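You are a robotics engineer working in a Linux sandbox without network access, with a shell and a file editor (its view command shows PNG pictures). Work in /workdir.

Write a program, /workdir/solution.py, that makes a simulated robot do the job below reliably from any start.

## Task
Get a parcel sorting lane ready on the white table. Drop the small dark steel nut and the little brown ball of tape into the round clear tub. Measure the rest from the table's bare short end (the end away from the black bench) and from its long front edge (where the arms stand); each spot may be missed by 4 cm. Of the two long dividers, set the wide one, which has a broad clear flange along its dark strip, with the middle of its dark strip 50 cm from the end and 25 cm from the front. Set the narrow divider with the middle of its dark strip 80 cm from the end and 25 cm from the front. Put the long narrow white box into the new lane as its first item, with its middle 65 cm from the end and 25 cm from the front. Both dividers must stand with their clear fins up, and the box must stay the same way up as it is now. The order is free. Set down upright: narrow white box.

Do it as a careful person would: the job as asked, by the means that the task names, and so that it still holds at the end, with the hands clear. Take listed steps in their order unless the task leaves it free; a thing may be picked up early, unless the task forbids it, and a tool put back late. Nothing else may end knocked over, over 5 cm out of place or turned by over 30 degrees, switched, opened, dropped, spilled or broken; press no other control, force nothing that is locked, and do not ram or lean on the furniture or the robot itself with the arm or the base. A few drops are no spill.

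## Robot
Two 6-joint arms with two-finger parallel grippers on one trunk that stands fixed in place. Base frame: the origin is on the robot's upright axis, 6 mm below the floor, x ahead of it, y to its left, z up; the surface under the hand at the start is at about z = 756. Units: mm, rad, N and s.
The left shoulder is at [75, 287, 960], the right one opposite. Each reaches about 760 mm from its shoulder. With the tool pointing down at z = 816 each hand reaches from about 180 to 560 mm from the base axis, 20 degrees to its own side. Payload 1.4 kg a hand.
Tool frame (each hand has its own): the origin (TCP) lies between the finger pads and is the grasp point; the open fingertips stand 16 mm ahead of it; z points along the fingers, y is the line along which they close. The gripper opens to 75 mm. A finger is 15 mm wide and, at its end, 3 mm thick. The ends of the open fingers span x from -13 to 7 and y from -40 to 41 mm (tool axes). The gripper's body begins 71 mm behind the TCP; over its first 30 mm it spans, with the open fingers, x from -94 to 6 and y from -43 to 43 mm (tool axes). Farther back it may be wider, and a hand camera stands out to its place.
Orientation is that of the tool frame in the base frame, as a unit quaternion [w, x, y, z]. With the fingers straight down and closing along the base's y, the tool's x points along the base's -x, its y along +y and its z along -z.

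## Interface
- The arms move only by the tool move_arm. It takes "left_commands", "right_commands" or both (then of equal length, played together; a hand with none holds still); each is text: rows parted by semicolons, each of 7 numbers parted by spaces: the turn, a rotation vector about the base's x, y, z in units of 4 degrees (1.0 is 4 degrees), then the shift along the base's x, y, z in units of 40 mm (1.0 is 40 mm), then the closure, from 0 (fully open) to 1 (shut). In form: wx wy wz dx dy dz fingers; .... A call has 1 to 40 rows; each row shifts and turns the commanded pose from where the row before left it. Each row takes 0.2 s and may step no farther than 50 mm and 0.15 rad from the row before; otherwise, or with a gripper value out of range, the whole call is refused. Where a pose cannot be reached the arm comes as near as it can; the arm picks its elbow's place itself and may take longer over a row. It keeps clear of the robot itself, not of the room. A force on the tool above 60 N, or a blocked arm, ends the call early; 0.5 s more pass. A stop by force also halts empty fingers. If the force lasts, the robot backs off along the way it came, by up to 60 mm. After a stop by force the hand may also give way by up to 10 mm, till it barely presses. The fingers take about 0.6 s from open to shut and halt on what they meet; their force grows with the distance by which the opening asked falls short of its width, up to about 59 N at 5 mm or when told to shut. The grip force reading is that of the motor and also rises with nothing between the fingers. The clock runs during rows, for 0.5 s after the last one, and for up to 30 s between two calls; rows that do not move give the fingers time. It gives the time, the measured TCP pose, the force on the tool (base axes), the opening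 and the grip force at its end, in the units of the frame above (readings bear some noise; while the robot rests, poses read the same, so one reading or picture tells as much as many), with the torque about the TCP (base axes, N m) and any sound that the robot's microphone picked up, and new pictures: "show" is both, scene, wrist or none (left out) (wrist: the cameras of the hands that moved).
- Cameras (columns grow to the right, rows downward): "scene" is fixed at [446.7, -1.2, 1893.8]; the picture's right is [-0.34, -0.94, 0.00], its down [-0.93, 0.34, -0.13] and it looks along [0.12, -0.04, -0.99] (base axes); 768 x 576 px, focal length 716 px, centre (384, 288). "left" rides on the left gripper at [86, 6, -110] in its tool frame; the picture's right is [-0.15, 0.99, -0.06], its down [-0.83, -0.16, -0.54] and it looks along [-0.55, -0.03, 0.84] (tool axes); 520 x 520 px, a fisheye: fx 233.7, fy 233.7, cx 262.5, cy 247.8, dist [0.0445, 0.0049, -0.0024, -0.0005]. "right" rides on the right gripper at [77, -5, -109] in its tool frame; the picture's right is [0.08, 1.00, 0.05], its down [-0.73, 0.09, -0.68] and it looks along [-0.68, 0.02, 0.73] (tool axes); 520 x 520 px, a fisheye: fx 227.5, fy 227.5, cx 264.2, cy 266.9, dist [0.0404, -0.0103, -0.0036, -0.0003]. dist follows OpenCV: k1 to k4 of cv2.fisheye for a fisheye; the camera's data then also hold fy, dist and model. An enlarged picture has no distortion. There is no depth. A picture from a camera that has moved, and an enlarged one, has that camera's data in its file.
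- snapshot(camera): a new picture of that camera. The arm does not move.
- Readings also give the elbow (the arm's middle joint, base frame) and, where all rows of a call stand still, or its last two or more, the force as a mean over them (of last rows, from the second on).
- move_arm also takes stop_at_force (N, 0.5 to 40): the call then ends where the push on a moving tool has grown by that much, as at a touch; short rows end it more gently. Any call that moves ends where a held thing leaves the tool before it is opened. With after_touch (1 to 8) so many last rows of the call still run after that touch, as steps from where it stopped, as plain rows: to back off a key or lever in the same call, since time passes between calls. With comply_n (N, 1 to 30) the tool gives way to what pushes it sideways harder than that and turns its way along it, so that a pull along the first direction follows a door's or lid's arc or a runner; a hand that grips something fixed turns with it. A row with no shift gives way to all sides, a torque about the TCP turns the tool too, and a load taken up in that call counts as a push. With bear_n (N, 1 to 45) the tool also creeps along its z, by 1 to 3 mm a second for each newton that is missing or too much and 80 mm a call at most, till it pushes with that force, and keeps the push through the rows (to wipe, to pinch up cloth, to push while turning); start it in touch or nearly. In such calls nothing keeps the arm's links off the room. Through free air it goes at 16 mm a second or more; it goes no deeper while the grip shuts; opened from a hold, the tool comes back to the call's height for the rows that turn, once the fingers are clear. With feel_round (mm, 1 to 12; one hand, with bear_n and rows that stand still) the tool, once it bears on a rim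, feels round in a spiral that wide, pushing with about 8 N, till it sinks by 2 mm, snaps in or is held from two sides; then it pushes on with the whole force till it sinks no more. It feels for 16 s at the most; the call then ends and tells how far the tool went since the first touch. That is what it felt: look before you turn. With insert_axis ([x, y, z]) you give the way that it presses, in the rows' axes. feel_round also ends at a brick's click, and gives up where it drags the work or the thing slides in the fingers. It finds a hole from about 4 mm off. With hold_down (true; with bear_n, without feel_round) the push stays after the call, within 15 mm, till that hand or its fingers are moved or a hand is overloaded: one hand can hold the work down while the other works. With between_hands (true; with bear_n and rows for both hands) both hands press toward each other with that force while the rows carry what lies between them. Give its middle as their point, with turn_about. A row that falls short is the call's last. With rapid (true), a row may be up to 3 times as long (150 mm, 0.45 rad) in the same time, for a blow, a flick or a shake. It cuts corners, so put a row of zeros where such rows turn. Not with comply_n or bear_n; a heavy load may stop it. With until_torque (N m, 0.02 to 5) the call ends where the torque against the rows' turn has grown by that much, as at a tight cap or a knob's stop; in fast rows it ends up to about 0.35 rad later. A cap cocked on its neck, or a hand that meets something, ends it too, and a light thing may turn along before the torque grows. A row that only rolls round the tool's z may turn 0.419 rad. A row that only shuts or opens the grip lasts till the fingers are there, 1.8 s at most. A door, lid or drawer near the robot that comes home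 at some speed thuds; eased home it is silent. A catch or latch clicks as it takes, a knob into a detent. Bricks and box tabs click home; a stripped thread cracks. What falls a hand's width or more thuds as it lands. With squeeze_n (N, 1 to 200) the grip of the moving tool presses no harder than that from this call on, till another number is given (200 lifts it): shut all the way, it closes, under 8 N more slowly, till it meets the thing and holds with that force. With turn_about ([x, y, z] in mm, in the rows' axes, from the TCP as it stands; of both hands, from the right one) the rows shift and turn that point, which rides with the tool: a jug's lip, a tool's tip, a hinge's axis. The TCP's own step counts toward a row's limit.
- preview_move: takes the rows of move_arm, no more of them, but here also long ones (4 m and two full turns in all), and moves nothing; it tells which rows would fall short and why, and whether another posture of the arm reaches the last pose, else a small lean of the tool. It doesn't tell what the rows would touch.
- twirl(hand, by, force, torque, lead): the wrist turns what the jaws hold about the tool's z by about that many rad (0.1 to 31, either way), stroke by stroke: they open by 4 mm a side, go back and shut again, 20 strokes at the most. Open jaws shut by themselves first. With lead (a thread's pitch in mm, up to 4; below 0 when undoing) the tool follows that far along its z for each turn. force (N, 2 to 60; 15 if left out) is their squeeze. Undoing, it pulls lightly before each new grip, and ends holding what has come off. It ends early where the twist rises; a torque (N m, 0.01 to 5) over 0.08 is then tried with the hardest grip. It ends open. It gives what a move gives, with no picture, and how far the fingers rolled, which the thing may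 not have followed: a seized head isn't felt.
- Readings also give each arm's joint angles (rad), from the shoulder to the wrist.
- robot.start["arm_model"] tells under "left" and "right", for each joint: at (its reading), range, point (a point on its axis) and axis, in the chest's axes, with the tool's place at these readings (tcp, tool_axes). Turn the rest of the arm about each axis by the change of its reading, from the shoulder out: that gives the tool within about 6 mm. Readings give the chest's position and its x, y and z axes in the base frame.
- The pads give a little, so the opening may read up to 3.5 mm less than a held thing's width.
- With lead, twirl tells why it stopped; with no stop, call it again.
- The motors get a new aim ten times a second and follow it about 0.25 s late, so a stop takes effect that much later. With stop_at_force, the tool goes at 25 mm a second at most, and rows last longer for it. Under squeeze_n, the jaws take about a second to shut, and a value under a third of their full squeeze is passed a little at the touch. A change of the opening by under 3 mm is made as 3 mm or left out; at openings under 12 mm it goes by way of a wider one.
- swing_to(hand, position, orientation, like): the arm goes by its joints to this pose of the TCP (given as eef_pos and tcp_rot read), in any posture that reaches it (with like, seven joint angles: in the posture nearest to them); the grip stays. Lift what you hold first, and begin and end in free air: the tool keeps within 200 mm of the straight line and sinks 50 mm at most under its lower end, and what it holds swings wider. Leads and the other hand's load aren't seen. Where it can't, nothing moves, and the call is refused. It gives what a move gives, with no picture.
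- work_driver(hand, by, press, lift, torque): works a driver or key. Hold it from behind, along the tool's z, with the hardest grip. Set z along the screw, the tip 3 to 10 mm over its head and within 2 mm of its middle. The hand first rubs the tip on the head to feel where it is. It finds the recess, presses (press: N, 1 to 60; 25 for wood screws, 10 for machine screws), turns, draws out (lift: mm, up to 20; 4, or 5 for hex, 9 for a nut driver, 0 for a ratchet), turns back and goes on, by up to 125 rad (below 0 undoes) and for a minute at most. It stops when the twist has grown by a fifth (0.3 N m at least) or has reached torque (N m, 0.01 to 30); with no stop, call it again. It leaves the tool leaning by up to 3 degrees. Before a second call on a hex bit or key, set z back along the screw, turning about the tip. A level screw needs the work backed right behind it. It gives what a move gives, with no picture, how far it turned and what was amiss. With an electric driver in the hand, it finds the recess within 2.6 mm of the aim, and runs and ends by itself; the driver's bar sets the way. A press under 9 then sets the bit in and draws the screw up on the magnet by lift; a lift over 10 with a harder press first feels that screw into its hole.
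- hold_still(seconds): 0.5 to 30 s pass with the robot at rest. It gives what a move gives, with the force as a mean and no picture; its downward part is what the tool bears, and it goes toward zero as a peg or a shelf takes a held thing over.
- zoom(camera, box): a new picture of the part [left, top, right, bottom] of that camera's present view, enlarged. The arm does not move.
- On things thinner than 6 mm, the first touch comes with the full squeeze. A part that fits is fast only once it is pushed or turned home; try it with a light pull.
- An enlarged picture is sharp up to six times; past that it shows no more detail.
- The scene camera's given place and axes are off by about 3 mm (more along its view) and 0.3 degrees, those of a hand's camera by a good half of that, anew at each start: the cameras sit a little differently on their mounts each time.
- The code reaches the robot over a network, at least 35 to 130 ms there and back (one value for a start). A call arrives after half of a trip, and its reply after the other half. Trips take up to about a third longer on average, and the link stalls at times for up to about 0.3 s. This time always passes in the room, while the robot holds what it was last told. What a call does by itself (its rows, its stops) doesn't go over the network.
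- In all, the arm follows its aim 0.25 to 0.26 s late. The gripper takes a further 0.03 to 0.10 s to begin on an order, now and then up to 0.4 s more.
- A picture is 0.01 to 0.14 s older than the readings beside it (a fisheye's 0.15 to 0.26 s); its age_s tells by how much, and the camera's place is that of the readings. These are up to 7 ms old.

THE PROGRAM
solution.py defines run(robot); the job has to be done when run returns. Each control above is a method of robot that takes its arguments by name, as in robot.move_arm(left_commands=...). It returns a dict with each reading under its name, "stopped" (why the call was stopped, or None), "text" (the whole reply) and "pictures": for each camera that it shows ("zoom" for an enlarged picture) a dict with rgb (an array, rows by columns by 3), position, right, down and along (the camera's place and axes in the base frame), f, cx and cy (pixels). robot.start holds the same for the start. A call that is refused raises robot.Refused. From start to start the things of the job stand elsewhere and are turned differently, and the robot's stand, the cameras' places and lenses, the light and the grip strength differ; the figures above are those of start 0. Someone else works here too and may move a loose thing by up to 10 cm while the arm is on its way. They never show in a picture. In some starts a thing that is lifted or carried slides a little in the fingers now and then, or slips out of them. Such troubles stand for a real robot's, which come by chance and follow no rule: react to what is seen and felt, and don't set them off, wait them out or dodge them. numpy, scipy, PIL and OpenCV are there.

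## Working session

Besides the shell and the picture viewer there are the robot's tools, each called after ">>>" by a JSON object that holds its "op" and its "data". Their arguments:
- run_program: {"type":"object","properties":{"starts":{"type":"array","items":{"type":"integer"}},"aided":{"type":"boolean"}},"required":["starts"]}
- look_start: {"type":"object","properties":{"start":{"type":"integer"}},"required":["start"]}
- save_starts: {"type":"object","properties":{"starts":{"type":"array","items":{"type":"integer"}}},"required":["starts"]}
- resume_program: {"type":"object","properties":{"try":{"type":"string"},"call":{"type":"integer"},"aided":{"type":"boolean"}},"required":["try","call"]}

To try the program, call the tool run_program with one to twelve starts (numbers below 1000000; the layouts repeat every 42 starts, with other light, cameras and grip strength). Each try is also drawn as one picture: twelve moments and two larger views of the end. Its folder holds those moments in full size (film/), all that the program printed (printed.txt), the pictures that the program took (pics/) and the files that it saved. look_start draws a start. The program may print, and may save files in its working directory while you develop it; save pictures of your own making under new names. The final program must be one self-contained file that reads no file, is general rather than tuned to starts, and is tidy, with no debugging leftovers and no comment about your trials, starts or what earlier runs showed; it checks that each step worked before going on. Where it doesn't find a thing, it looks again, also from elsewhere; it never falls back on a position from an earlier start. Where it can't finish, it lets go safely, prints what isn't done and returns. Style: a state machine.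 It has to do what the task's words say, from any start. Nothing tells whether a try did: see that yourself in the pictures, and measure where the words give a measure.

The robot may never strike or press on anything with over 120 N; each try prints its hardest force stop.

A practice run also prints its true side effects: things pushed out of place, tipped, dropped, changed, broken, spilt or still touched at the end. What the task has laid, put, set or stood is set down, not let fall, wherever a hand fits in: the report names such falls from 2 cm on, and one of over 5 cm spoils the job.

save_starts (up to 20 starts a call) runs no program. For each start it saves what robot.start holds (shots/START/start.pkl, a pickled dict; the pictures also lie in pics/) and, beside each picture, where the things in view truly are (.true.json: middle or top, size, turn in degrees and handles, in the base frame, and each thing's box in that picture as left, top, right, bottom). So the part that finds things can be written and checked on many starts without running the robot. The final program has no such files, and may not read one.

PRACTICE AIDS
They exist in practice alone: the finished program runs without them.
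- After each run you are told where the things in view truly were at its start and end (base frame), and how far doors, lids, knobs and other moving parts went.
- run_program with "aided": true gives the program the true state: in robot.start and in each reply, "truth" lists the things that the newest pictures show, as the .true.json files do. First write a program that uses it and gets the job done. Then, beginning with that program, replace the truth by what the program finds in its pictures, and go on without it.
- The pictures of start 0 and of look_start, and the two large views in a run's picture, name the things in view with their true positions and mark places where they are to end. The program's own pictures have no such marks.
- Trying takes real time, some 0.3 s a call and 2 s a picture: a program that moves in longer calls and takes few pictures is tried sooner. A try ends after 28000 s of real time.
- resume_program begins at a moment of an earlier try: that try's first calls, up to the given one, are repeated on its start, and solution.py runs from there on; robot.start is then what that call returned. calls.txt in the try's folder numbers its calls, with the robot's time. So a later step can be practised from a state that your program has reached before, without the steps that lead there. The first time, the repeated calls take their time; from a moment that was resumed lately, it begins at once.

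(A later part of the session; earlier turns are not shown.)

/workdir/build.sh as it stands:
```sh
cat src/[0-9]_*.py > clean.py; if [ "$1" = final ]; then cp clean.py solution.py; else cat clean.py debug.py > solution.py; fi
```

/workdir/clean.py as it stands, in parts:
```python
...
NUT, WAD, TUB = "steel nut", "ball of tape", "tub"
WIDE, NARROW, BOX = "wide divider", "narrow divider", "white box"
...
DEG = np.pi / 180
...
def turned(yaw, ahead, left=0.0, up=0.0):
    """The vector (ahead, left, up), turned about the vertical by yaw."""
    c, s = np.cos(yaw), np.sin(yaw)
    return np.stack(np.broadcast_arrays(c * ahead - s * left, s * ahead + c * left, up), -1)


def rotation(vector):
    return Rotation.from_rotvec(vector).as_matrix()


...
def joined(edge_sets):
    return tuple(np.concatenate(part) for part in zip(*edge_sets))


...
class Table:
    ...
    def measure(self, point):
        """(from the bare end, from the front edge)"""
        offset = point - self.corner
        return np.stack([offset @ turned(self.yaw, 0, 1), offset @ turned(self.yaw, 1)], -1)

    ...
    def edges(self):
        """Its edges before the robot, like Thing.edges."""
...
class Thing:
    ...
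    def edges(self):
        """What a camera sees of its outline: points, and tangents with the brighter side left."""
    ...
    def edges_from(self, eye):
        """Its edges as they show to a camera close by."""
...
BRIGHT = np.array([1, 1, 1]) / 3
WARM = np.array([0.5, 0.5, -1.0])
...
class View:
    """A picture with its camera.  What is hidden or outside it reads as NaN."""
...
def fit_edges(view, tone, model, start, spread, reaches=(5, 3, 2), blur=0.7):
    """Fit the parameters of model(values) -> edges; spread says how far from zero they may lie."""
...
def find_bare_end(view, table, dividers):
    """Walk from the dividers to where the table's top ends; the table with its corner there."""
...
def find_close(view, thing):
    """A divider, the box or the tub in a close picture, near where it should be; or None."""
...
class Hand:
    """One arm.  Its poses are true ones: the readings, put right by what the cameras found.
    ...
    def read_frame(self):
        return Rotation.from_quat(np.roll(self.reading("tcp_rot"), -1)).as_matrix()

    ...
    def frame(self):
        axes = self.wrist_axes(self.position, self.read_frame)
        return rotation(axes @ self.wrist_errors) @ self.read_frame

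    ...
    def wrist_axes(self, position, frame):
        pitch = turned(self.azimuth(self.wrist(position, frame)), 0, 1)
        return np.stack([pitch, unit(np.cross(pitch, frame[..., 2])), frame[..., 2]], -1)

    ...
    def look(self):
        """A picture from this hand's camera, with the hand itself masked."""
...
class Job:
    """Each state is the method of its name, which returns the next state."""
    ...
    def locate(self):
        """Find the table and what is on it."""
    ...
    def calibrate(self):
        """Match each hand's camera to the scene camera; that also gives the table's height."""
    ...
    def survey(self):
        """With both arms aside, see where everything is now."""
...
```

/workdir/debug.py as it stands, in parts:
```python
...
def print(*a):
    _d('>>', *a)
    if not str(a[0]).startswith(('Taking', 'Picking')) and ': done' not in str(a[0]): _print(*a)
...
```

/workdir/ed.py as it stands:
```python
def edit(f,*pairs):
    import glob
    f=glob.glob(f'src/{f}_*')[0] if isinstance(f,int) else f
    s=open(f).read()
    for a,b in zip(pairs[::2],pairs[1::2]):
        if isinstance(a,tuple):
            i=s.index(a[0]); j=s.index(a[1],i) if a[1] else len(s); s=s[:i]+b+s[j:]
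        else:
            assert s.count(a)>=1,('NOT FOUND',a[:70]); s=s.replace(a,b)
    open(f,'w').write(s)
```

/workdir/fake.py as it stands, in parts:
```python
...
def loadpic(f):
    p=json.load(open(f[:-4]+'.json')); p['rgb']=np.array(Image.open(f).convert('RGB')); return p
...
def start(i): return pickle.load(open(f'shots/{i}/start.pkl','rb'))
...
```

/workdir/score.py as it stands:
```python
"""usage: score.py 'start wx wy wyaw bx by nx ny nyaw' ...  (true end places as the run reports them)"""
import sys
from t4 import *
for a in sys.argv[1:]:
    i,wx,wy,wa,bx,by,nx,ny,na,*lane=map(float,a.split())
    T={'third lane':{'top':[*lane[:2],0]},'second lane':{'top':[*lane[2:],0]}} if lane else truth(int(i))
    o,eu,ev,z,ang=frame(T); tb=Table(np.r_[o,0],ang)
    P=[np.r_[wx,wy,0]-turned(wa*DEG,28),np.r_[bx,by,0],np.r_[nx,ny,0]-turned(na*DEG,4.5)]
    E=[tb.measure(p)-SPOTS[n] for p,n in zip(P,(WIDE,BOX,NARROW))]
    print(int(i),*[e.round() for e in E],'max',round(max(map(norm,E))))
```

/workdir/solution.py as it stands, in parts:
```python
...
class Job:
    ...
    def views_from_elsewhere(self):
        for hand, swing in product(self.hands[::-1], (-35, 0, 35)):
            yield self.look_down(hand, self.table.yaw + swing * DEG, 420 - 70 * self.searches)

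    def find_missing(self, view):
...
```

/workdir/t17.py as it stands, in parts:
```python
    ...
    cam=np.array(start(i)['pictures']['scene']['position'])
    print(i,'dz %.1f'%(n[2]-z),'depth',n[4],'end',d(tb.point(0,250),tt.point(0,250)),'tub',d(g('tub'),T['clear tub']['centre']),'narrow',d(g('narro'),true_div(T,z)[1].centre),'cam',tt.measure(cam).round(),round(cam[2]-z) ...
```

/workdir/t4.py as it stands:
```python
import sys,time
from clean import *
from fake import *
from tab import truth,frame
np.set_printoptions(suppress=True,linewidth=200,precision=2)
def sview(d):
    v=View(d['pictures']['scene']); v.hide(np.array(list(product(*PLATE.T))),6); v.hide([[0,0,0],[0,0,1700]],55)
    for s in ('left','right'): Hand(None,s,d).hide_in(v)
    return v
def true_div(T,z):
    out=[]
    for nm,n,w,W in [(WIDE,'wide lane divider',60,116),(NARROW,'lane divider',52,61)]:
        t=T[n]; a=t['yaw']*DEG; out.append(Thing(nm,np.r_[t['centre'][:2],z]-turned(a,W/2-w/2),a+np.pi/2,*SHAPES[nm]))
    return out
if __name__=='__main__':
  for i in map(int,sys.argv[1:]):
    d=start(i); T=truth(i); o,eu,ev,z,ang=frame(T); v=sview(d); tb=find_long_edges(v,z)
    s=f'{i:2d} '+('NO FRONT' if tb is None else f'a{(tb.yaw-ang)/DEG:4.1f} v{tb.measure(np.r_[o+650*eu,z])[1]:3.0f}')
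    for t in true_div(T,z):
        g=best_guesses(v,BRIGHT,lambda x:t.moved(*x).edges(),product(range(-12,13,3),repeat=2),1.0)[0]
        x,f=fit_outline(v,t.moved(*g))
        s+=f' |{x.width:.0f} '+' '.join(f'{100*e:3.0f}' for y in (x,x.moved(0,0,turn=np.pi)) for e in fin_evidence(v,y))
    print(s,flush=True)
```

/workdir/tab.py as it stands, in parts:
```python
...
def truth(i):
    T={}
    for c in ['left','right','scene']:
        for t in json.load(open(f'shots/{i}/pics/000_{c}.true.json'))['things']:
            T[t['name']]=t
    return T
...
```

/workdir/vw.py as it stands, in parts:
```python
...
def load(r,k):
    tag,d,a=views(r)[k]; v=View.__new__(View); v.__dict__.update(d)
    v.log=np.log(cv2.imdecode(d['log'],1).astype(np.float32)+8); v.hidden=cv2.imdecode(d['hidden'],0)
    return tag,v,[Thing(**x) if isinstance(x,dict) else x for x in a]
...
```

View /tmp/pair.png

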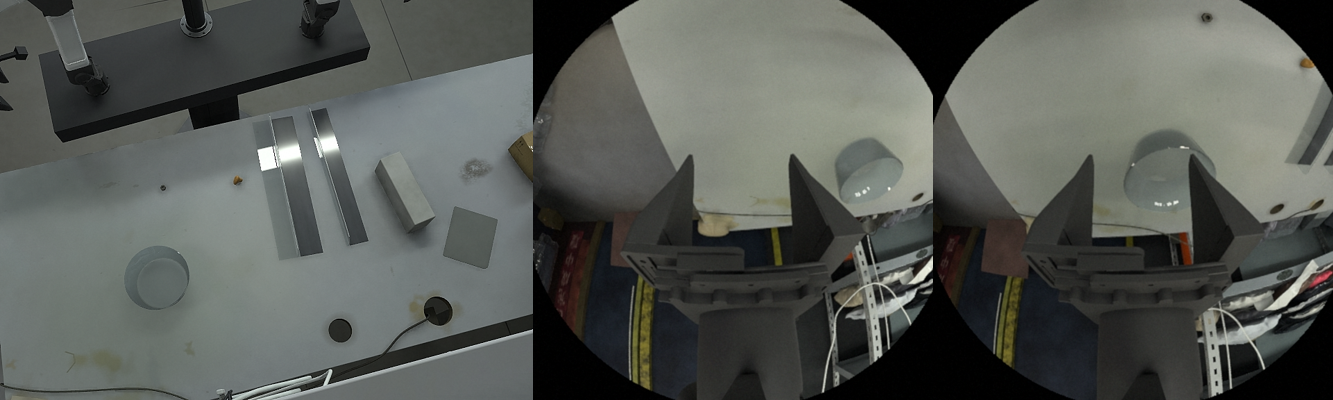

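>>> {"op": "save_starts", "data": {"starts": [217,218,220,223,227,230,234,235,238,241,242,5007,6013,6037,8413,8424,8427,8428,8430,8440]}}

```text
shots/217: start.pkl, pics/000_scene.true.json, pics/000_right.true.json, pics/000_left.true.json
shots/218: start.pkl, pics/000_scene.true.json, pics/000_right.true.json, pics/000_left.true.json
shots/220: start.pkl, pics/000_scene.true.json, pics/000_right.true.json, pics/000_left.true.json
shots/223: start.pkl, pics/000_scene.true.json, pics/000_right.true.json, pics/000_left.true.json
shots/227: start.pkl, pics/000_scene.true.json, pics/000_right.true.json, pics/000_left.true.json
shots/230: start.pkl, pics/000_scene.true.json, pics/000_right.true.json, pics/000_left.true.json
shots/234: start.pkl, pics/000_scene.true.json, pics/000_right.true.json, pics/000_left.true.json
shots/235: start.pkl, pics/000_scene.true.json, pics/000_right.true.json, pics/000_left.true.json
shots/238: start.pkl, pics/000_scene.true.json, pics/000_right.true.json, pics/000_left.true.json
shots/241: start.pkl, pics/000_scene.true.json, pics/000_right.true.json, pics/000_left.true.json
shots/242: start.pkl, pics/000_scene.true.json, pics/000_right.true.json, pics/000_left.true.json
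shots/5007: start.pkl, pics/000_scene.true.json, pics/000_right.true.json, pics/000_left.true.json
shots/6013: start.pkl, pics/000_scene.true.json, pics/000_right.true.json, pics/000_left.true.json
shots/6037: start.pkl, pics/000_scene.true.json, pics/000_right.true.json, pics/000_left.true.json
shots/8413: start.pkl, pics/000_scene.true.json, pics/000_right.true.json, pics/000_left.true.json
shots/8424: start.pkl, pics/000_scene.true.json, pics/000_right.true.json, pics/000_left.true.json
shots/8427: start.pkl, pics/000_scene.true.json, pics/000_right.true.json, pics/000_left.true.json
shots/8428: start.pkl, pics/000_scene.true.json, pics/000_right.true.json, pics/000_left.true.json
shots/8430: start.pkl, pics/000_scene.true.json, pics/000_right.true.json, pics/000_left.true.json
shots/8440: start.pkl, pics/000_scene.true.json, pics/000_right.true.json, pics/000_left.true.json
```

```bash
cd /workdir && cat > chk_k.py <<'E'
from chk_f import *
import clean
S=[217, 218, 220, 223, 227, 230, 234, 235, 238, 241, 242, 5007, 6013, 6037, 8413, 8424, 8427, 8428, 8430, 8440]
class Replay(Fake):
    def __init__(s,i):
        s.start=start(i); d=sorted(glob.glob(f'runs/*_start{i}'))[-1]
        s.files=[f for f in sorted(glob.glob(d+'/pics/*.png')) if '/000_' not in f]; s.k=0; s.mount={}
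        for side in ('left','right'):
            h=Hand(None,side,s.start); v=View(s.start['pictures'][side])
            s.mount[side]=(h.read_frame.T@v.axes,h.read_frame.T@(v.origin-h.position))
    def snapshot(s,camera):
        while camera not in s.files[s.k][-10:]: s.k+=1
        p=loadpic(s.files[s.k]); s.k+=1
        if camera!='scene':
            v=View(p); R=Rotation.from_matrix(v.axes@s.mount[camera][0].T)
            s.readings[camera+'_tcp_rot']=np.roll(R.as_quat(),1); s.readings[camera+'_eef_pos']=v.origin-R.as_matrix()@s.mount[camera][1]
        return {'pictures':{camera:p}}
Hand.travel=Hand.hide_in=lambda *a,**k:None
_re=Hand.reading_errors; CAL=[]
def re_(h,v,e):
    r=_re(h,v,e); CAL.append((h.side,h.robot.k-1,r)); return r
Hand.reading_errors=re_
def prep(i):
    CAL.clear(); r=Replay(i); j=Job(r); r.readings=j.hands[0].readings
    j.locate(); j.calibrate(); j.survey()
    return i,j,list(CAL)
if __name__=='__main__':
    from chk_k import prep
    R=Pool(2).map(prep,S); pickle.dump(R,open('ends.pkl','wb'))
E
cat > chk_l.py <<'E'
from chk_k import *
def ev_(a):
    i,j,cal=a; T=truth(i); o,eu,ev,z,ang=frame(T); r=j.robot; h=j.hands[1]; k0=r.k; ds=[j.things[WIDE],j.things[NARROW]]
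    bias=np.mean([(a.centre-b.centre)[:2]@eu for a,b in zip(ds,true_div(T,z))]); E=[]
    for k in [k0]+[k for s,k,_ in cal if s=='right']:
        r.k=k; t=find_bare_end(h.look(),j.table,ds); E.append(t and round(-t.measure(np.r_[o+250*ev,z])[0]-bias))
    return f"{i} dz{j.level-z:.0f} end{E} yaw{[None if x is None else round(float(x[1]/DEG),1) for s,k,x in cal if s=='right']} shift{h.usual_shift.round()}"
print('\n'.join(Pool(2).map(ev_,pickle.load(open('ends.pkl','rb')))))
E
export OMP_NUM_THREADS=1; timeout 500 python chk_k.py && python chk_l.py
```

```text
217 dz4 end[-12, 37, 18, 4] yaw[0.2, -0.0, -0.6] shift[-3. -1. -3.]
218 dz-3 end[8, None, 10, 7] yaw[1.2, 1.1, 1.0] shift[-6.  3.  1.]
220 dz1 end[7, None, 19, 11] yaw[1.2, 0.8, 0.9] shift[-3. 11. -2.]
223 dz-7 end[-6, None, -20, -15] yaw[1.6, 1.6, 1.4] shift[-9.  0. -0.]
227 dz-4 end[-6, None, 5, 0] yaw[-1.9, -1.9, -1.8] shift[-10.  -2.  -2.]
230 dz-0 end[-1, 12, 8, 2] yaw[0.0, 0.2, -0.5] shift[ 2. -3. -5.]
234 dz-2 end[-9, None, 11, 0] yaw[1.0, 2.8, 0.9] shift[ 2.  1. -1.]
235 dz-3 end[-7, None, -3, -6] yaw[-2.4, -1.8, -2.6] shift[-1.  0.  0.]
238 dz3 end[2, None, 12, 6] yaw[1.1, 1.4, 0.7] shift[-1. -3.  1.]
241 dz-0 end[-6, None, 15, 3] yaw[1.1, 1.4, 0.8] shift[ 2. -1. -4.]
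242 dz-2 end[6, None, 12, 8] yaw[-1.5, -0.9, -1.6] shift[ 1.  8. -1.]
5007 dz3 end[9, 43, 33, 22, None, 15] yaw[1.6, None, 0.1, None, -0.3] shift[ 3. -7. -3.]
6013 dz1 end[-11, 34, 18, 6] yaw[0.4, 0.1, -0.5] shift[-8. -1. -4.]
6037 dz0 end[-1, None, 17, 7] yaw[1.0, 1.1, 0.6] shift[ 0. -5. -6.]
8413 dz-5 end[-1, -1, -2, -3] yaw[0.8, 1.7, 1.0] shift[-4.  4.  2.]
8424 dz-1 end[-5, None, 9, 2] yaw[1.4, 2.8, 1.3] shift[ 4. -3. -0.]
8427 dz-7 end[-12, None, -18, -20] yaw[1.9, 2.2, 1.9] shift[ 4. -3. -1.]
8428 dz2 end[0, None, 10, 5] yaw[0.9, 0.9, 0.6] shift[-6.  4. -1.]
8430 dz-0 end[0, None, 10, 4] yaw[0.6, 0.9, 0.6] shift[-6.  1. -0.]
8440 dz-3 end[-31, 1, -6, -17, None] yaw[-0.5, -0.4, None, -0.5] shift[ -4. -17.  -3.]
```

```bash
cd /workdir && cat > chk_m.py <<'E'
from chk_k import *
def ev_(a):
    i,j,cal=a; T=truth(i); o,eu,ev,z,ang=frame(T); r=j.robot; h=j.hands[1]; k0=r.k; ds=[j.things[WIDE],j.things[NARROW]]; tub=j.things[TUB]
    bias=np.mean([(a.centre-b.centre)[:2]@eu for a,b in zip(ds,true_div(T,z))]); E=[]
    tb=(tub.centre[:2]-T['clear tub']['centre'][:2])@eu
    for k in [k0,[k for s,k,_ in cal if s=='right'][2]]:
        r.k=k; v=h.look(); t=find_bare_end(v,j.table,ds); e=-t.measure(np.r_[o+250*ev,z])[0]-bias
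        s=find_close(v,tub)
        P,Tn=joined([t.edges(),tub.edges_from(v.origin)]); isend=abs(t.measure(P)[:,0])<1; ax=h.wrist_axes(h.position,h.frame); pos=h.position
        def model(x):
            R=rotation(ax@x[:3]); return pos+(P+isend[:,None]*turned(t.yaw,0,x[6])-pos-x[3:6])@R,Tn@R
        f=fit_edges(v,BRIGHT-0.5*WARM,model,np.zeros(7),[0.03]*3+[6]*3+[30],(12,7,4,2.5))
        E.append((round(e),s and round((s.centre-tub.centre)[:2]@eu),round(e+f.values[6]),round(float(f.support),1)))
    return f"{i} bias{bias:.0f} tub{tb:.0f} {E}"
print('\n'.join(Pool(2).map(ev_,pickle.load(open('ends.pkl','rb')))))
print([(s,None if x is None else (x/([DEG]*3+[1]*3)).round(1)) for s,k,x in pickle.load(open('ends.pkl','rb'))[-1][2]])
E
OMP_NUM_THREADS=1 python chk_m.py
```

```text
217 bias5 tub7 [(-12, None, -10, 0.9), (4, -9, 18, 0.8)]
218 bias-1 tub-1 [(8, 8, 4, 0.9), (7, 0, 2, 0.9)]
220 bias7 tub5 [(7, 8, 6, 1.0), (11, 1, 6, 0.8)]
223 bias1 tub-1 [(-6, 5, -8, 0.8), (-15, -1, -28, 0.7)]
227 bias-1 tub-5 [(-6, -1, -1, 0.9), (0, -4, -1, 0.8)]
230 bias-4 tub-4 [(-1, None, 2, 0.9), (2, 0, 5, 0.8)]
234 bias2 tub4 [(-9, -9, 2, 0.9), (0, -4, 2, 0.8)]
235 bias1 tub1 [(-7, None, 0, 0.9), (-6, -5, 3, 0.9)]
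238 bias-10 tub-3 [(2, -1, 6, 0.9), (6, -5, 11, 0.8)]
241 bias-2 tub-0 [(-6, -11, 4, 0.9), (3, -4, 5, 0.9)]
242 bias5 tub5 [(6, 9, -5, 0.8), (8, 3, -1, 0.8)]
5007 bias-5 tub-4 [(9, -4, 15, 0.9), (22, 0, 20, 0.8)]
6013 bias4 tub5 [(-11, None, -9, 1.0), (6, -8, 14, 0.8)]
6037 bias-9 tub-5 [(-1, -13, 7, 0.9), (7, -4, -9, 0.8)]
8413 bias4 tub3 [(-1, 4, -4, 0.9), (-3, 0, -2, 0.8)]
8424 bias-7 tub-6 [(-5, -3, 0, 0.9), (2, 1, 0, 0.9)]
8427 bias-1 tub-5 [(-12, -3, -8, 1.0), (-20, -5, -12, 0.8)]
8428 bias1 tub3 [(0, 0, 1, 0.9), (5, -3, 7, 0.8)]
8430 bias0 tub-1 [(0, 3, -2, 0.8), (4, -1, -2, 0.9)]
8440 bias-5 tub-3 [(-31, -21, -17, 0.9), (-17, -17, -4, 0.7)]
[('left', array([ 0.2, -0.3,  0.7, -4.2, -2.8, -0.5])), ('left', array([ 0.1,  0.2,  0.9, -6.4, -2.7,  1.9])), ('left', array([-0. ,  0. ,  1. , -5.3, -2.4,  2.2])), ('right', array([  6.3,  -0.5,   3.3,  -4.6, -17.4,  -4.8])), ('right', array([ 6.8, -0.4,  3.5, -4.9, -6.6, -1.3])), ('right', None), ('right', array([  6. ,  -0.5,   3.2,  -2.6, -21.3,  -7.6]))]
```

```bash
cd /workdir && cat > e1.py <<'E'
from ed import edit
edit(5,
'''        for view in self.views_from_elsewhere():
            self.find_missing(view)
''',
'''        tub = self.things.get(TUB)
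        for view in self.views_from_elsewhere():
            if tub and (seen := find_close(view, tub)):     # tie this view to the scene camera's
                view.origin[:2] += (tub.centre - seen.centre)[:2]
            self.find_missing(view)
''')
E
python e1.py; sh build.sh final; awk 'length>100' solution.py | wc -l; cp solution.py final_037.py; rm -rf src_037; cp -r src src_037; diff final_035.py solution.py
```

```text
0
1495a1496
>         tub = self.things.get(TUB)
1496a1498,1499
>             if tub and (seen := find_close(view, tub)):     # tie this view to the scene camera's
>                 view.origin[:2] += (tub.centre - seen.centre)[:2]
```

>>> {"op": "run_program", "data": {"starts": [8440,8442,8443,8444,8445,8446,8447,8448,8449,8450,8451,8452]}}

```text
start 8440: the program ran to its end; ended at 468 s after 284 calls; force stops 0; side effects: none; picture: runs/038_start8440/film.png
truly, at the start (base frame, mm): steel nut middle [352.0, -211.0, 757.0], turned -5.0 degrees; clear tub middle [598.0, -275.0, 790.0], turned 158.0 degrees; tape wad middle [393.0, -16.0, 763.0], turned -32.0 degrees; wide lane divider middle [441.0, 106.0, 777.0], turned -97.0 degrees; third lane top [505.0, -203.0, 754.0], turned -93.0 degrees; narrow white box middle [566.0, 383.0, 795.0], turned -85.0 degrees; second lane edge top [443.0, -59.0, 754.0], turned -93.0 degrees; lane divider middle [451.0, 244.0, 777.0], turned -93.0 degrees; second lane top [561.0, 75.0, 754.0], turned -93.0 degrees
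truly, at the end (base frame, mm): steel nut middle [612.0, -271.0, 761.0], turned 39.0 degrees; clear tub middle [595.0, -281.0, 790.0], turned 159.0 degrees; tape wad middle [592.0, -263.0, 768.0], turned -15.0 degrees; wide lane divider middle [456.0, -148.0, 777.0], turned 87.0 degrees; third lane top [505.0, -203.0, 754.0], turned -93.0 degrees; narrow white box middle [465.0, -46.0, 795.0], turned -94.0 degrees; lane divider middle [469.0, 105.0, 777.0], turned -93.0 degrees; second lane top [561.0, 75.0, 754.0], turned -93.0 degrees
Looking for the table's bare end
Taking the steel nut with the right hand.
PINCH: the hand's camera does not see the steel nut
Taking the steel nut with the right hand.
Taking the ball of tape with the right hand.
Taking the wide divider with the left hand.
Taking the wide divider with the right hand.
Taking the wide divider with the right hand.
Taking the narrow divider with the left hand.
Taking the white box with the left hand.
Taking the narrow divider with the left hand.
steel nut: done
ball of tape: done
wide divider: done, 17 mm from its spot
white box: done, 7 mm from its spot
narrow divider: done, 2 mm from its spot

start 8442: the program ran to its end; ended at 372 s after 226 calls; force stops 0; side effects: none; picture: runs/038_start8442/film.png
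truly, at the start (base frame, mm): steel nut middle [530.0, -275.0, 759.0], turned -64.0 degrees; clear tub middle [661.0, -491.0, 794.0], turned 81.0 degrees; tape wad middle [618.0, -149.0, 765.0], turned 118.0 degrees; wide lane divider middle [617.0, 56.0, 780.0], turned -92.0 degrees; third lane top [548.0, -247.0, 756.0], turned -93.0 degrees; narrow white box middle [670.0, 325.0, 801.0], turned -90.0 degrees; second lane edge top [485.0, -104.0, 756.0], turned -93.0 degrees; lane divider middle [621.0, 148.0, 780.0], turned -93.0 degrees; second lane top [602.0, 31.0, 756.0], turned -93.0 degrees
truly, at the end (base frame, mm): steel nut middle [670.0, -506.0, 766.0], turned 72.0 degrees; clear tub middle [661.0, -491.0, 794.0], turned 81.0 degrees; tape wad middle [670.0, -531.0, 771.0], turned 15.0 degrees; wide lane divider middle [496.0, -254.0, 780.0], turned -93.0 degrees; third lane top [548.0, -247.0, 756.0], turned -93.0 degrees; narrow white box middle [511.0, -74.0, 801.0], turned -93.0 degrees; second lane edge top [485.0, -104.0, 756.0], turned -93.0 degrees; lane divider middle [512.0, 77.0, 780.0], turned -93.0 degrees; second lane top [602.0, 31.0, 756.0], turned -93.0 degrees
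Taking the steel nut with the right hand.
Taking the ball of tape with the right hand.
PINCH: the right arm was stopped in row 3 (right hand): the held thing left the tool; the commanded pose is now the measured one
Taking the ball of tape with the right hand.
Taking the wide divider with the right hand.
Taking the white box with the left hand.
Taking the narrow divider with the left hand.
steel nut: done
ball of tape: done
wide divider: done, 5 mm from its spot
white box: done, 9 mm from its spot
narrow divider: done, 3 mm from its spot

start 8443: the program ran to its end; ended at 356 s after 224 calls; force stops 0; side effects: none; picture: runs/038_start8443/film.png
truly, at the start (base frame, mm): steel nut middle [278.0, -186.0, 747.0], turned 173.0 degrees; clear tub middle [428.0, -449.0, 779.0], turned -34.0 degrees; tape wad middle [354.0, -264.0, 753.0], turned 120.0 degrees; wide lane divider middle [376.0, 47.0, 767.0], turned -90.0 degrees; third lane top [512.0, -261.0, 743.0], turned -91.0 degrees; narrow white box middle [512.0, 318.0, 788.0], turned -2.0 degrees; second lane edge top [443.0, -120.0, 743.0], turned -91.0 degrees; lane divider middle [377.0, 139.0, 767.0], turned -91.0 degrees; second lane top [555.0, 19.0, 743.0], turned -91.0 degrees
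truly, at the end (base frame, mm): steel nut middle [414.0, -432.0, 750.0], turned -42.0 degrees; clear tub middle [428.0, -449.0, 779.0], turned -34.0 degrees; tape wad middle [469.0, -453.0, 755.0], turned 80.0 degrees; wide lane divider middle [456.0, -265.0, 767.0], turned -91.0 degrees; third lane top [512.0, -261.0, 743.0], turned -91.0 degrees; narrow white box middle [460.0, -91.0, 788.0], turned 89.0 degrees; lane divider middle [462.0, 59.0, 767.0], turned -91.0 degrees; second lane top [555.0, 19.0, 743.0], turned -91.0 degrees
Taking the steel nut with the right hand.
Taking the ball of tape with the right hand.
Taking the wide divider with the right hand.
Taking the wide divider with the right hand.
Taking the narrow divider with the left hand.
Taking the white box with the left hand.
Taking the narrow divider with the left hand.
steel nut: done
ball of tape: done
wide divider: done, 2 mm from its spot
white box: done, 3 mm from its spot
narrow divider: done, 1 mm from its spot

start 8444: the program ran to its end; ended at 366 s after 227 calls; force stops 0; side effects: none; picture: runs/038_start8444/film.png
truly, at the start (base frame, mm): steel nut middle [417.0, -223.0, 758.0], turned 174.0 degrees; clear tub middle [457.0, -397.0, 791.0], turned 157.0 degrees; tape wad middle [474.0, -177.0, 764.0], turned 156.0 degrees; wide lane divider middle [394.0, 74.0, 778.0], turned -90.0 degrees; third lane top [529.0, -232.0, 754.0], turned -90.0 degrees; narrow white box middle [483.0, 266.0, 795.0], turned -78.0 degrees; second lane edge top [459.0, -92.0, 754.0], turned -90.0 degrees; lane divider middle [394.0, 166.0, 778.0], turned -90.0 degrees; second lane top [570.0, 48.0, 754.0], turned -90.0 degrees
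truly, at the end (base frame, mm): steel nut middle [461.0, -404.0, 762.0], turned -18.0 degrees; clear tub middle [457.0, -397.0, 791.0], turned 157.0 degrees; tape wad middle [430.0, -370.0, 766.0], turned -135.0 degrees; wide lane divider middle [481.0, -249.0, 778.0], turned -91.0 degrees; third lane top [529.0, -232.0, 754.0], turned -90.0 degrees; narrow white box middle [484.0, -73.0, 795.0], turned -91.0 degrees; second lane edge top [459.0, -92.0, 754.0], turned -90.0 degrees; lane divider middle [476.0, 78.0, 778.0], turned -91.0 degrees; second lane top [570.0, 48.0, 754.0], turned -90.0 degrees
Looking for the table's bare end
Taking the steel nut with the right hand.
Taking the ball of tape with the right hand.
PINCH: the right arm was stopped in row 1 (right hand): the held thing left the tool; the commanded pose is now the measured one
Taking the ball of tape with the right hand.
Taking the wide divider with the right hand.
Taking the narrow divider with the left hand.
Taking the white box with the left hand.
Taking the narrow divider with the left hand.
steel nut: done
ball of tape: done
wide divider: done, 8 mm from its spot
white box: done, 10 mm from its spot
narrow divider: done, 2 mm from its spot

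start 8445: the program ran to its end; ended at 361 s after 231 calls; force stops 0; side effects: none; picture: runs/038_start8445/film.png
truly, at the start (base frame, mm): steel nut middle [665.0, -133.0, 759.0], turned -105.0 degrees; clear tub middle [631.0, -422.0, 792.0], turned -108.0 degrees; tape wad middle [410.0, -158.0, 765.0], turned -86.0 degrees; wide lane divider middle [486.0, 85.0, 779.0], turned -98.0 degrees; third lane top [570.0, -161.0, 756.0], turned -86.0 degrees; narrow white box middle [641.0, 343.0, 797.0], turned 92.0 degrees; second lane edge top [491.0, -26.0, 756.0], turned -86.0 degrees; lane divider middle [527.0, 235.0, 779.0], turned -86.0 degrees; second lane top [591.0, 122.0, 756.0], turned -86.0 degrees
truly, at the end (base frame, mm): steel nut middle [586.0, -410.0, 766.0], turned -98.0 degrees; clear tub middle [631.0, -422.0, 792.0], turned -108.0 degrees; tape wad middle [656.0, -418.0, 769.0], turned -162.0 degrees; wide lane divider middle [511.0, -163.0, 779.0], turned -86.0 degrees; third lane top [570.0, -161.0, 756.0], turned -86.0 degrees; narrow white box middle [509.0, 3.0, 797.0], turned 94.0 degrees; lane divider middle [499.0, 154.0, 779.0], turned -86.0 degrees; second lane top [591.0, 122.0, 756.0], turned -86.0 degrees
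Taking the steel nut with the right hand.
Taking the ball of tape with the right hand.
Taking the wide divider with the right hand.
Taking the narrow divider with the left hand.
Taking the white box with the left hand.
Taking the narrow divider with the left hand.
steel nut: done
ball of tape: done
wide divider: done, 9 mm from its spot
white box: done, 6 mm from its spot
narrow divider: done, 7 mm from its spot

start 8446: the program ran to its end; ended at 344 s after 206 calls; force stops 0; side effects: none; picture: runs/038_start8446/film.png
truly, at the start (base frame, mm): steel nut middle [555.0, -358.0, 760.0], turned 15.0 degrees; clear tub middle [567.0, -561.0, 794.0], turned 47.0 degrees; tape wad middle [508.0, -311.0, 766.0], turned -37.0 degrees; wide lane divider middle [589.0, 9.0, 780.0], turned -95.0 degrees; third lane top [491.0, -289.0, 757.0], turned -96.0 degrees; narrow white box middle [544.0, 264.0, 796.0], turned -167.0 degrees; second lane edge top [435.0, -143.0, 757.0], turned -96.0 degrees; lane divider middle [598.0, 100.0, 780.0], turned -96.0 degrees; second lane top [558.0, -14.0, 757.0], turned -96.0 degrees
truly, at the end (base frame, mm): steel nut middle [546.0, -558.0, 767.0], turned 93.0 degrees; clear tub middle [567.0, -561.0, 794.0], turned 47.0 degrees; tape wad middle [609.0, -565.0, 769.0], turned -100.0 degrees; wide lane divider middle [448.0, -297.0, 780.0], turned -96.0 degrees; third lane top [491.0, -289.0, 757.0], turned -96.0 degrees; narrow white box middle [455.0, -111.0, 796.0], turned -96.0 degrees; second lane edge top [435.0, -143.0, 757.0], turned -96.0 degrees; lane divider middle [472.0, 39.0, 780.0], turned -96.0 degrees; second lane top [558.0, -14.0, 757.0], turned -96.0 degrees
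Taking the steel nut with the right hand.
Taking the ball of tape with the right hand.
Taking the wide divider with the right hand.
GRASP: the wide divider is not where it was
Taking the wide divider with the right hand.
Taking the white box with the left hand.
Taking the white box with the right hand.
Taking the narrow divider with the left hand.
steel nut: done
ball of tape: done
wide divider: done, 15 mm from its spot
white box: done, 3 mm from its spot
narrow divider: done, 6 mm from its spot

start 8447: the program ran to its end; ended at 362 s after 226 calls; force stops 0; side effects: none; picture: runs/038_start8447/film.png
truly, at the start (base frame, mm): steel nut middle [548.0, -311.0, 750.0], turned 29.0 degrees; clear tub middle [572.0, -514.0, 787.0], turned -79.0 degrees; tape wad middle [440.0, -288.0, 756.0], turned 140.0 degrees; wide lane divider middle [586.0, 14.0, 770.0], turned -92.0 degrees; third lane top [503.0, -260.0, 746.0], turned -94.0 degrees; narrow white box middle [550.0, 295.0, 792.0], turned -54.0 degrees; second lane edge top [442.0, -116.0, 746.0], turned -94.0 degrees; lane divider middle [582.0, 133.0, 770.0], turned -94.0 degrees; second lane top [560.0, 17.0, 746.0], turned -94.0 degrees
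truly, at the end (base frame, mm): steel nut middle [576.0, -515.0, 754.0], turned 94.0 degrees; clear tub middle [572.0, -514.0, 787.0], turned -79.0 degrees; tape wad middle [587.0, -526.0, 760.0], turned 107.0 degrees; wide lane divider middle [450.0, -266.0, 770.0], turned -93.0 degrees; third lane top [503.0, -260.0, 746.0], turned -94.0 degrees; narrow white box middle [468.0, -81.0, 792.0], turned -94.0 degrees; lane divider middle [467.0, 59.0, 770.0], turned -93.0 degrees; second lane top [560.0, 17.0, 746.0], turned -94.0 degrees
Taking the steel nut with the right hand.
PINCH: the hand's camera does not see the steel nut
Taking the steel nut with the right hand.
Taking the ball of tape with the right hand.
Taking the wide divider with the right hand.
Taking the wide divider with the right hand.
Taking the white box with the left hand.
Taking the narrow divider with the left hand.
steel nut: done
ball of tape: done
wide divider: done, 1 mm from its spot
white box: done, 8 mm from its spot
narrow divider: done, 2 mm from its spot

start 8448: the program ran to its end; ended at 304 s after 177 calls; force stops 0; side effects: none; picture: runs/038_start8448/film.png
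truly, at the start (base frame, mm): steel nut middle [612.0, -242.0, 760.0], turned -93.0 degrees; clear tub middle [549.0, -431.0, 794.0], turned -171.0 degrees; tape wad middle [374.0, -121.0, 766.0], turned -4.0 degrees; wide lane divider middle [562.0, 27.0, 780.0], turned 107.0 degrees; third lane top [527.0, -189.0, 757.0], turned -87.0 degrees; narrow white box middle [650.0, 329.0, 800.0], turned 90.0 degrees; second lane edge top [451.0, -53.0, 757.0], turned -87.0 degrees; lane divider middle [521.0, 209.0, 780.0], turned -88.0 degrees; second lane top [554.0, 92.0, 757.0], turned -87.0 degrees
truly, at the end (base frame, mm): steel nut middle [522.0, -425.0, 767.0], turned -131.0 degrees; clear tub middle [549.0, -431.0, 794.0], turned -171.0 degrees; tape wad middle [587.0, -411.0, 772.0], turned -101.0 degrees; wide lane divider middle [471.0, -149.0, 780.0], turned 93.0 degrees; third lane top [527.0, -189.0, 757.0], turned -87.0 degrees; narrow white box middle [456.0, -29.0, 800.0], turned 93.0 degrees; second lane edge top [451.0, -53.0, 757.0], turned -87.0 degrees; lane divider middle [457.0, 122.0, 780.0], turned -88.0 degrees; second lane top [554.0, 92.0, 757.0], turned -87.0 degrees
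Looking for the table's bare end
Taking the steel nut with the right hand.
Taking the ball of tape with the right hand.
Taking the wide divider with the right hand.
Taking the white box with the left hand.
Taking the narrow divider with the left hand.
steel nut: done
ball of tape: done
wide divider: done, 0 mm from its spot
white box: done, 11 mm from its spot
narrow divider: done, 3 mm from its spot

start 8449: the program ran to its end; ended at 356 s after 213 calls; force stops 0; side effects: none; picture: runs/038_start8449/film.png
truly, at the start (base frame, mm): steel nut middle [656.0, -136.0, 746.0], turned -28.0 degrees; clear tub middle [691.0, -356.0, 783.0], turned 171.0 degrees; tape wad middle [516.0, -138.0, 753.0], turned 147.0 degrees; wide lane divider middle [543.0, 66.0, 767.0], turned -71.0 degrees; third lane top [561.0, -167.0, 743.0], turned -86.0 degrees; narrow white box middle [662.0, 392.0, 786.0], turned 16.0 degrees; second lane edge top [481.0, -32.0, 743.0], turned -86.0 degrees; lane divider middle [587.0, 234.0, 767.0], turned -86.0 degrees; second lane top [580.0, 115.0, 743.0], turned -86.0 degrees
truly, at the end (base frame, mm): steel nut middle [661.0, -358.0, 751.0], turned -81.0 degrees; clear tub middle [691.0, -356.0, 783.0], turned 171.0 degrees; tape wad middle [714.0, -336.0, 754.0], turned 169.0 degrees; wide lane divider middle [506.0, -169.0, 767.0], turned -86.0 degrees; third lane top [561.0, -167.0, 743.0], turned -86.0 degrees; narrow white box middle [498.0, -6.0, 786.0], turned 95.0 degrees; second lane edge top [481.0, -32.0, 743.0], turned -86.0 degrees; lane divider middle [485.0, 148.0, 767.0], turned -86.0 degrees; second lane top [580.0, 115.0, 743.0], turned -86.0 degrees
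Taking the steel nut with the right hand.
Taking the ball of tape with the right hand.
Taking the wide divider with the right hand.
Taking the white box with the left hand.
SET_DOWN: the left arm was stopped in row 4 (left hand): the held thing left the tool; the commanded pose is now the measured one
Taking the white box with the left hand.
Taking the narrow divider with the left hand.
steel nut: done
ball of tape: done
wide divider: done, 7 mm from its spot
white box: done, 8 mm from its spot
narrow divider: done, 1 mm from its spot

start 8450: the program ran to its end; ended at 302 s after 178 calls; force stops 0; side effects: none; picture: runs/038_start8450/film.png
truly, at the start (base frame, mm): clear tub middle [555.0, -425.0, 784.0], turned -157.0 degrees; tape wad middle [564.0, -280.0, 757.0], turned 22.0 degrees; wide lane divider middle [524.0, 77.0, 771.0], turned -90.0 degrees; third lane top [466.0, -228.0, 748.0], turned -91.0 degrees; narrow white box middle [452.0, 339.0, 789.0], turned 57.0 degrees; second lane edge top [398.0, -86.0, 748.0], turned -91.0 degrees; lane divider middle [525.0, 169.0, 771.0], turned -91.0 degrees; second lane top [511.0, 52.0, 748.0], turned -91.0 degrees
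truly, at the end (base frame, mm): steel nut middle [546.0, -429.0, 755.0], turned -172.0 degrees; clear tub middle [555.0, -425.0, 784.0], turned -157.0 degrees; tape wad middle [567.0, -417.0, 762.0], turned -133.0 degrees; wide lane divider middle [417.0, -237.0, 771.0], turned -91.0 degrees; third lane top [466.0, -228.0, 748.0], turned -91.0 degrees; narrow white box middle [419.0, -36.0, 789.0], turned 89.0 degrees; second lane edge top [398.0, -86.0, 748.0], turned -91.0 degrees; lane divider middle [421.0, 98.0, 771.0], turned -91.0 degrees; second lane top [511.0, 52.0, 748.0], turned -91.0 degrees
Taking the steel nut with the right hand.
Taking the ball of tape with the right hand.
Taking the wide divider with the right hand.
Taking the white box with the left hand.
Taking the narrow divider with the left hand.
steel nut: done
ball of tape: done
wide divider: done, 8 mm from its spot
white box: done, 17 mm from its spot
narrow divider: done, 6 mm from its spot

start 8451: the program ran to its end; ended at 312 s after 185 calls; force stops 0; side effects: none; picture: runs/038_start8451/film.png
truly, at the start (base frame, mm): steel nut middle [468.0, 211.0, 747.0], turned -139.0 degrees; clear tub middle [528.0, 3.0, 784.0], turned 105.0 degrees; tape wad middle [372.0, 200.0, 754.0], turned -94.0 degrees; wide lane divider middle [253.0, 373.0, 767.0], turned -50.0 degrees; third lane top [538.0, 211.0, 744.0], turned -51.0 degrees; narrow white box middle [51.0, 575.0, 787.0], turned 143.0 degrees; second lane edge top [395.0, 274.0, 744.0], turned -51.0 degrees; lane divider middle [195.0, 444.0, 767.0], turned -51.0 degrees; second lane top [392.0, 452.0, 744.0], turned -51.0 degrees
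truly, at the end (base frame, mm): steel nut middle [547.0, -6.0, 752.0], turned -80.0 degrees; clear tub middle [528.0, 3.0, 784.0], turned 105.0 degrees; tape wad middle [504.0, 33.0, 757.0], turned -112.0 degrees; wide lane divider middle [493.0, 187.0, 767.0], turned -51.0 degrees; third lane top [538.0, 211.0, 744.0], turned -51.0 degrees; narrow white box middle [375.0, 332.0, 787.0], turned 129.0 degrees; second lane edge top [395.0, 274.0, 744.0], turned -51.0 degrees; lane divider middle [283.0, 434.0, 767.0], turned -51.0 degrees; second lane top [392.0, 452.0, 744.0], turned -51.0 degrees
Looking for the table's bare end
Taking the steel nut with the left hand.
Taking the ball of tape with the left hand.
Taking the wide divider with the left hand.
Taking the white box with the left hand.
Taking the narrow divider with the left hand.
steel nut: done
ball of tape: done
wide divider: done, 5 mm from its spot
white box: done, 14 mm from its spot
narrow divider: done, 5 mm from its spot

start 8452: the program ran to its end; ended at 340 s after 214 calls; force stops 0; side effects: none; picture: runs/038_start8452/film.png
truly, at the start (base frame, mm): steel nut middle [542.0, -156.0, 746.0], turned -114.0 degrees; clear tub middle [567.0, -443.0, 782.0], turned 154.0 degrees; tape wad middle [452.0, -267.0, 752.0], turned -86.0 degrees; wide lane divider middle [653.0, 25.0, 766.0], turned -98.0 degrees; third lane top [533.0, -233.0, 742.0], turned -96.0 degrees; narrow white box middle [692.0, 317.0, 787.0], turned -115.0 degrees; second lane edge top [478.0, -87.0, 742.0], turned -96.0 degrees; lane divider middle [632.0, 157.0, 766.0], turned -96.0 degrees; second lane top [601.0, 42.0, 742.0], turned -96.0 degrees
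truly, at the end (base frame, mm): steel nut middle [572.0, -430.0, 753.0], turned -123.0 degrees; clear tub middle [567.0, -443.0, 782.0], turned 154.0 degrees; tape wad middle [594.0, -467.0, 752.0], turned -166.0 degrees; wide lane divider middle [482.0, -233.0, 766.0], turned -95.0 degrees; third lane top [533.0, -233.0, 742.0], turned -96.0 degrees; narrow white box middle [498.0, -56.0, 787.0], turned -96.0 degrees; second lane edge top [478.0, -87.0, 742.0], turned -96.0 degrees; lane divider middle [513.0, 92.0, 766.0], turned -95.0 degrees; second lane top [601.0, 42.0, 742.0], turned -96.0 degrees
Taking the steel nut with the right hand.
Taking the ball of tape with the right hand.
Taking the wide divider with the right hand.
Taking the white box with the left hand.
Taking the white box with the right hand.
Taking the narrow divider with the left hand.
steel nut: done
ball of tape: done
wide divider: done, 2 mm from its spot
white box: done, 1 mm from its spot
narrow divider: done, 1 mm from its spot
```

```bash
cd /workdir && python score.py '8440 456 -148 87 465 -46 469 105 -93 505 -203 561 75' '8442 496 -254 -93 511 -74 512 77 -93 548 -247 602 31' '8443 456 -265 -91 460 -91 462 59 -91 512 -261 555 19' '8444 481 -249 -91 484 -73 476 78 -91 529 -232 570 48' '8445 511 -163 -86 509 3 499 154 -86 570 -161 591 122' '8446 448 -297 -96 455 -111 472 39 -96 491 -289 558 -14' '8447 450 -266 -93 468 -81 467 59 -93 503 -260 560 17' '8448 471 -149 93 456 -29 457 122 -88 527 -189 554 92' '8449 506 -169 -86 498 -6 485 148 -86 561 -167 580 115' '8450 417 -237 -91 419 -36 421 98 -91 466 -228 511 52' '8451 493 187 -51 375 332 283 434 -51 538 211 392 452' '8452 482 -233 -95 498 -56 513 92 -95 533 -233 601 42' | awk '{printf "%s:%s ", $1,$NF}'; echo; cmp solution.py runs/038_start8452/solution.py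 && echo same; grep -c -i -E "debug|open\(|imwrite|truth|pickle|trial" solution.py; python - <<'E'
from PIL import Image
import glob
im=Image.new('RGB',(4*320,3*240))
for i,d in enumerate(sorted(glob.glob('runs/038_start*'))):
    im.paste(Image.open(sorted(glob.glob(d+'/pics/*_scene.png'))[-1]).resize((320,240),Image.LANCZOS),(320*(i%4),240*(i//4)))
im.save('/tmp/pair.png')
E
```

```text
8440:16 8442:7 8443:7 8444:12 8445:13 8446:9 8447:8 8448:15 8449:11 8450:21 8451:27 8452:6 
same
0
```

View /tmp/pair.png

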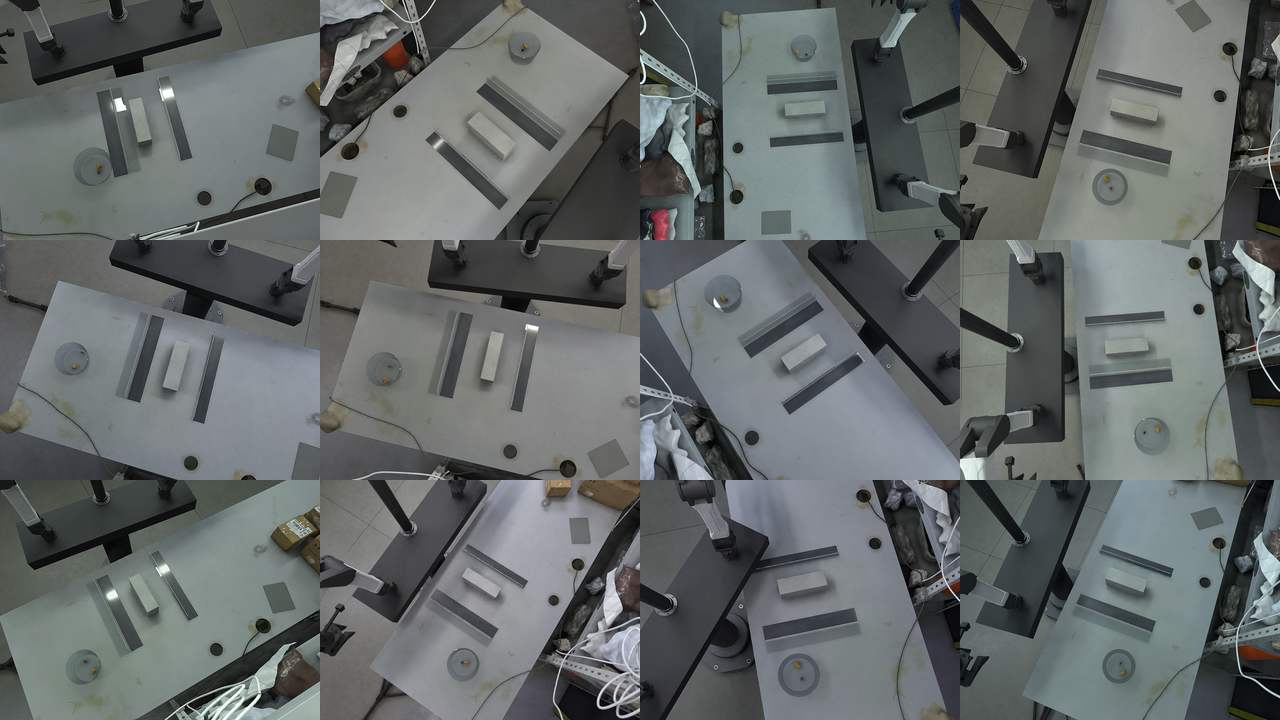

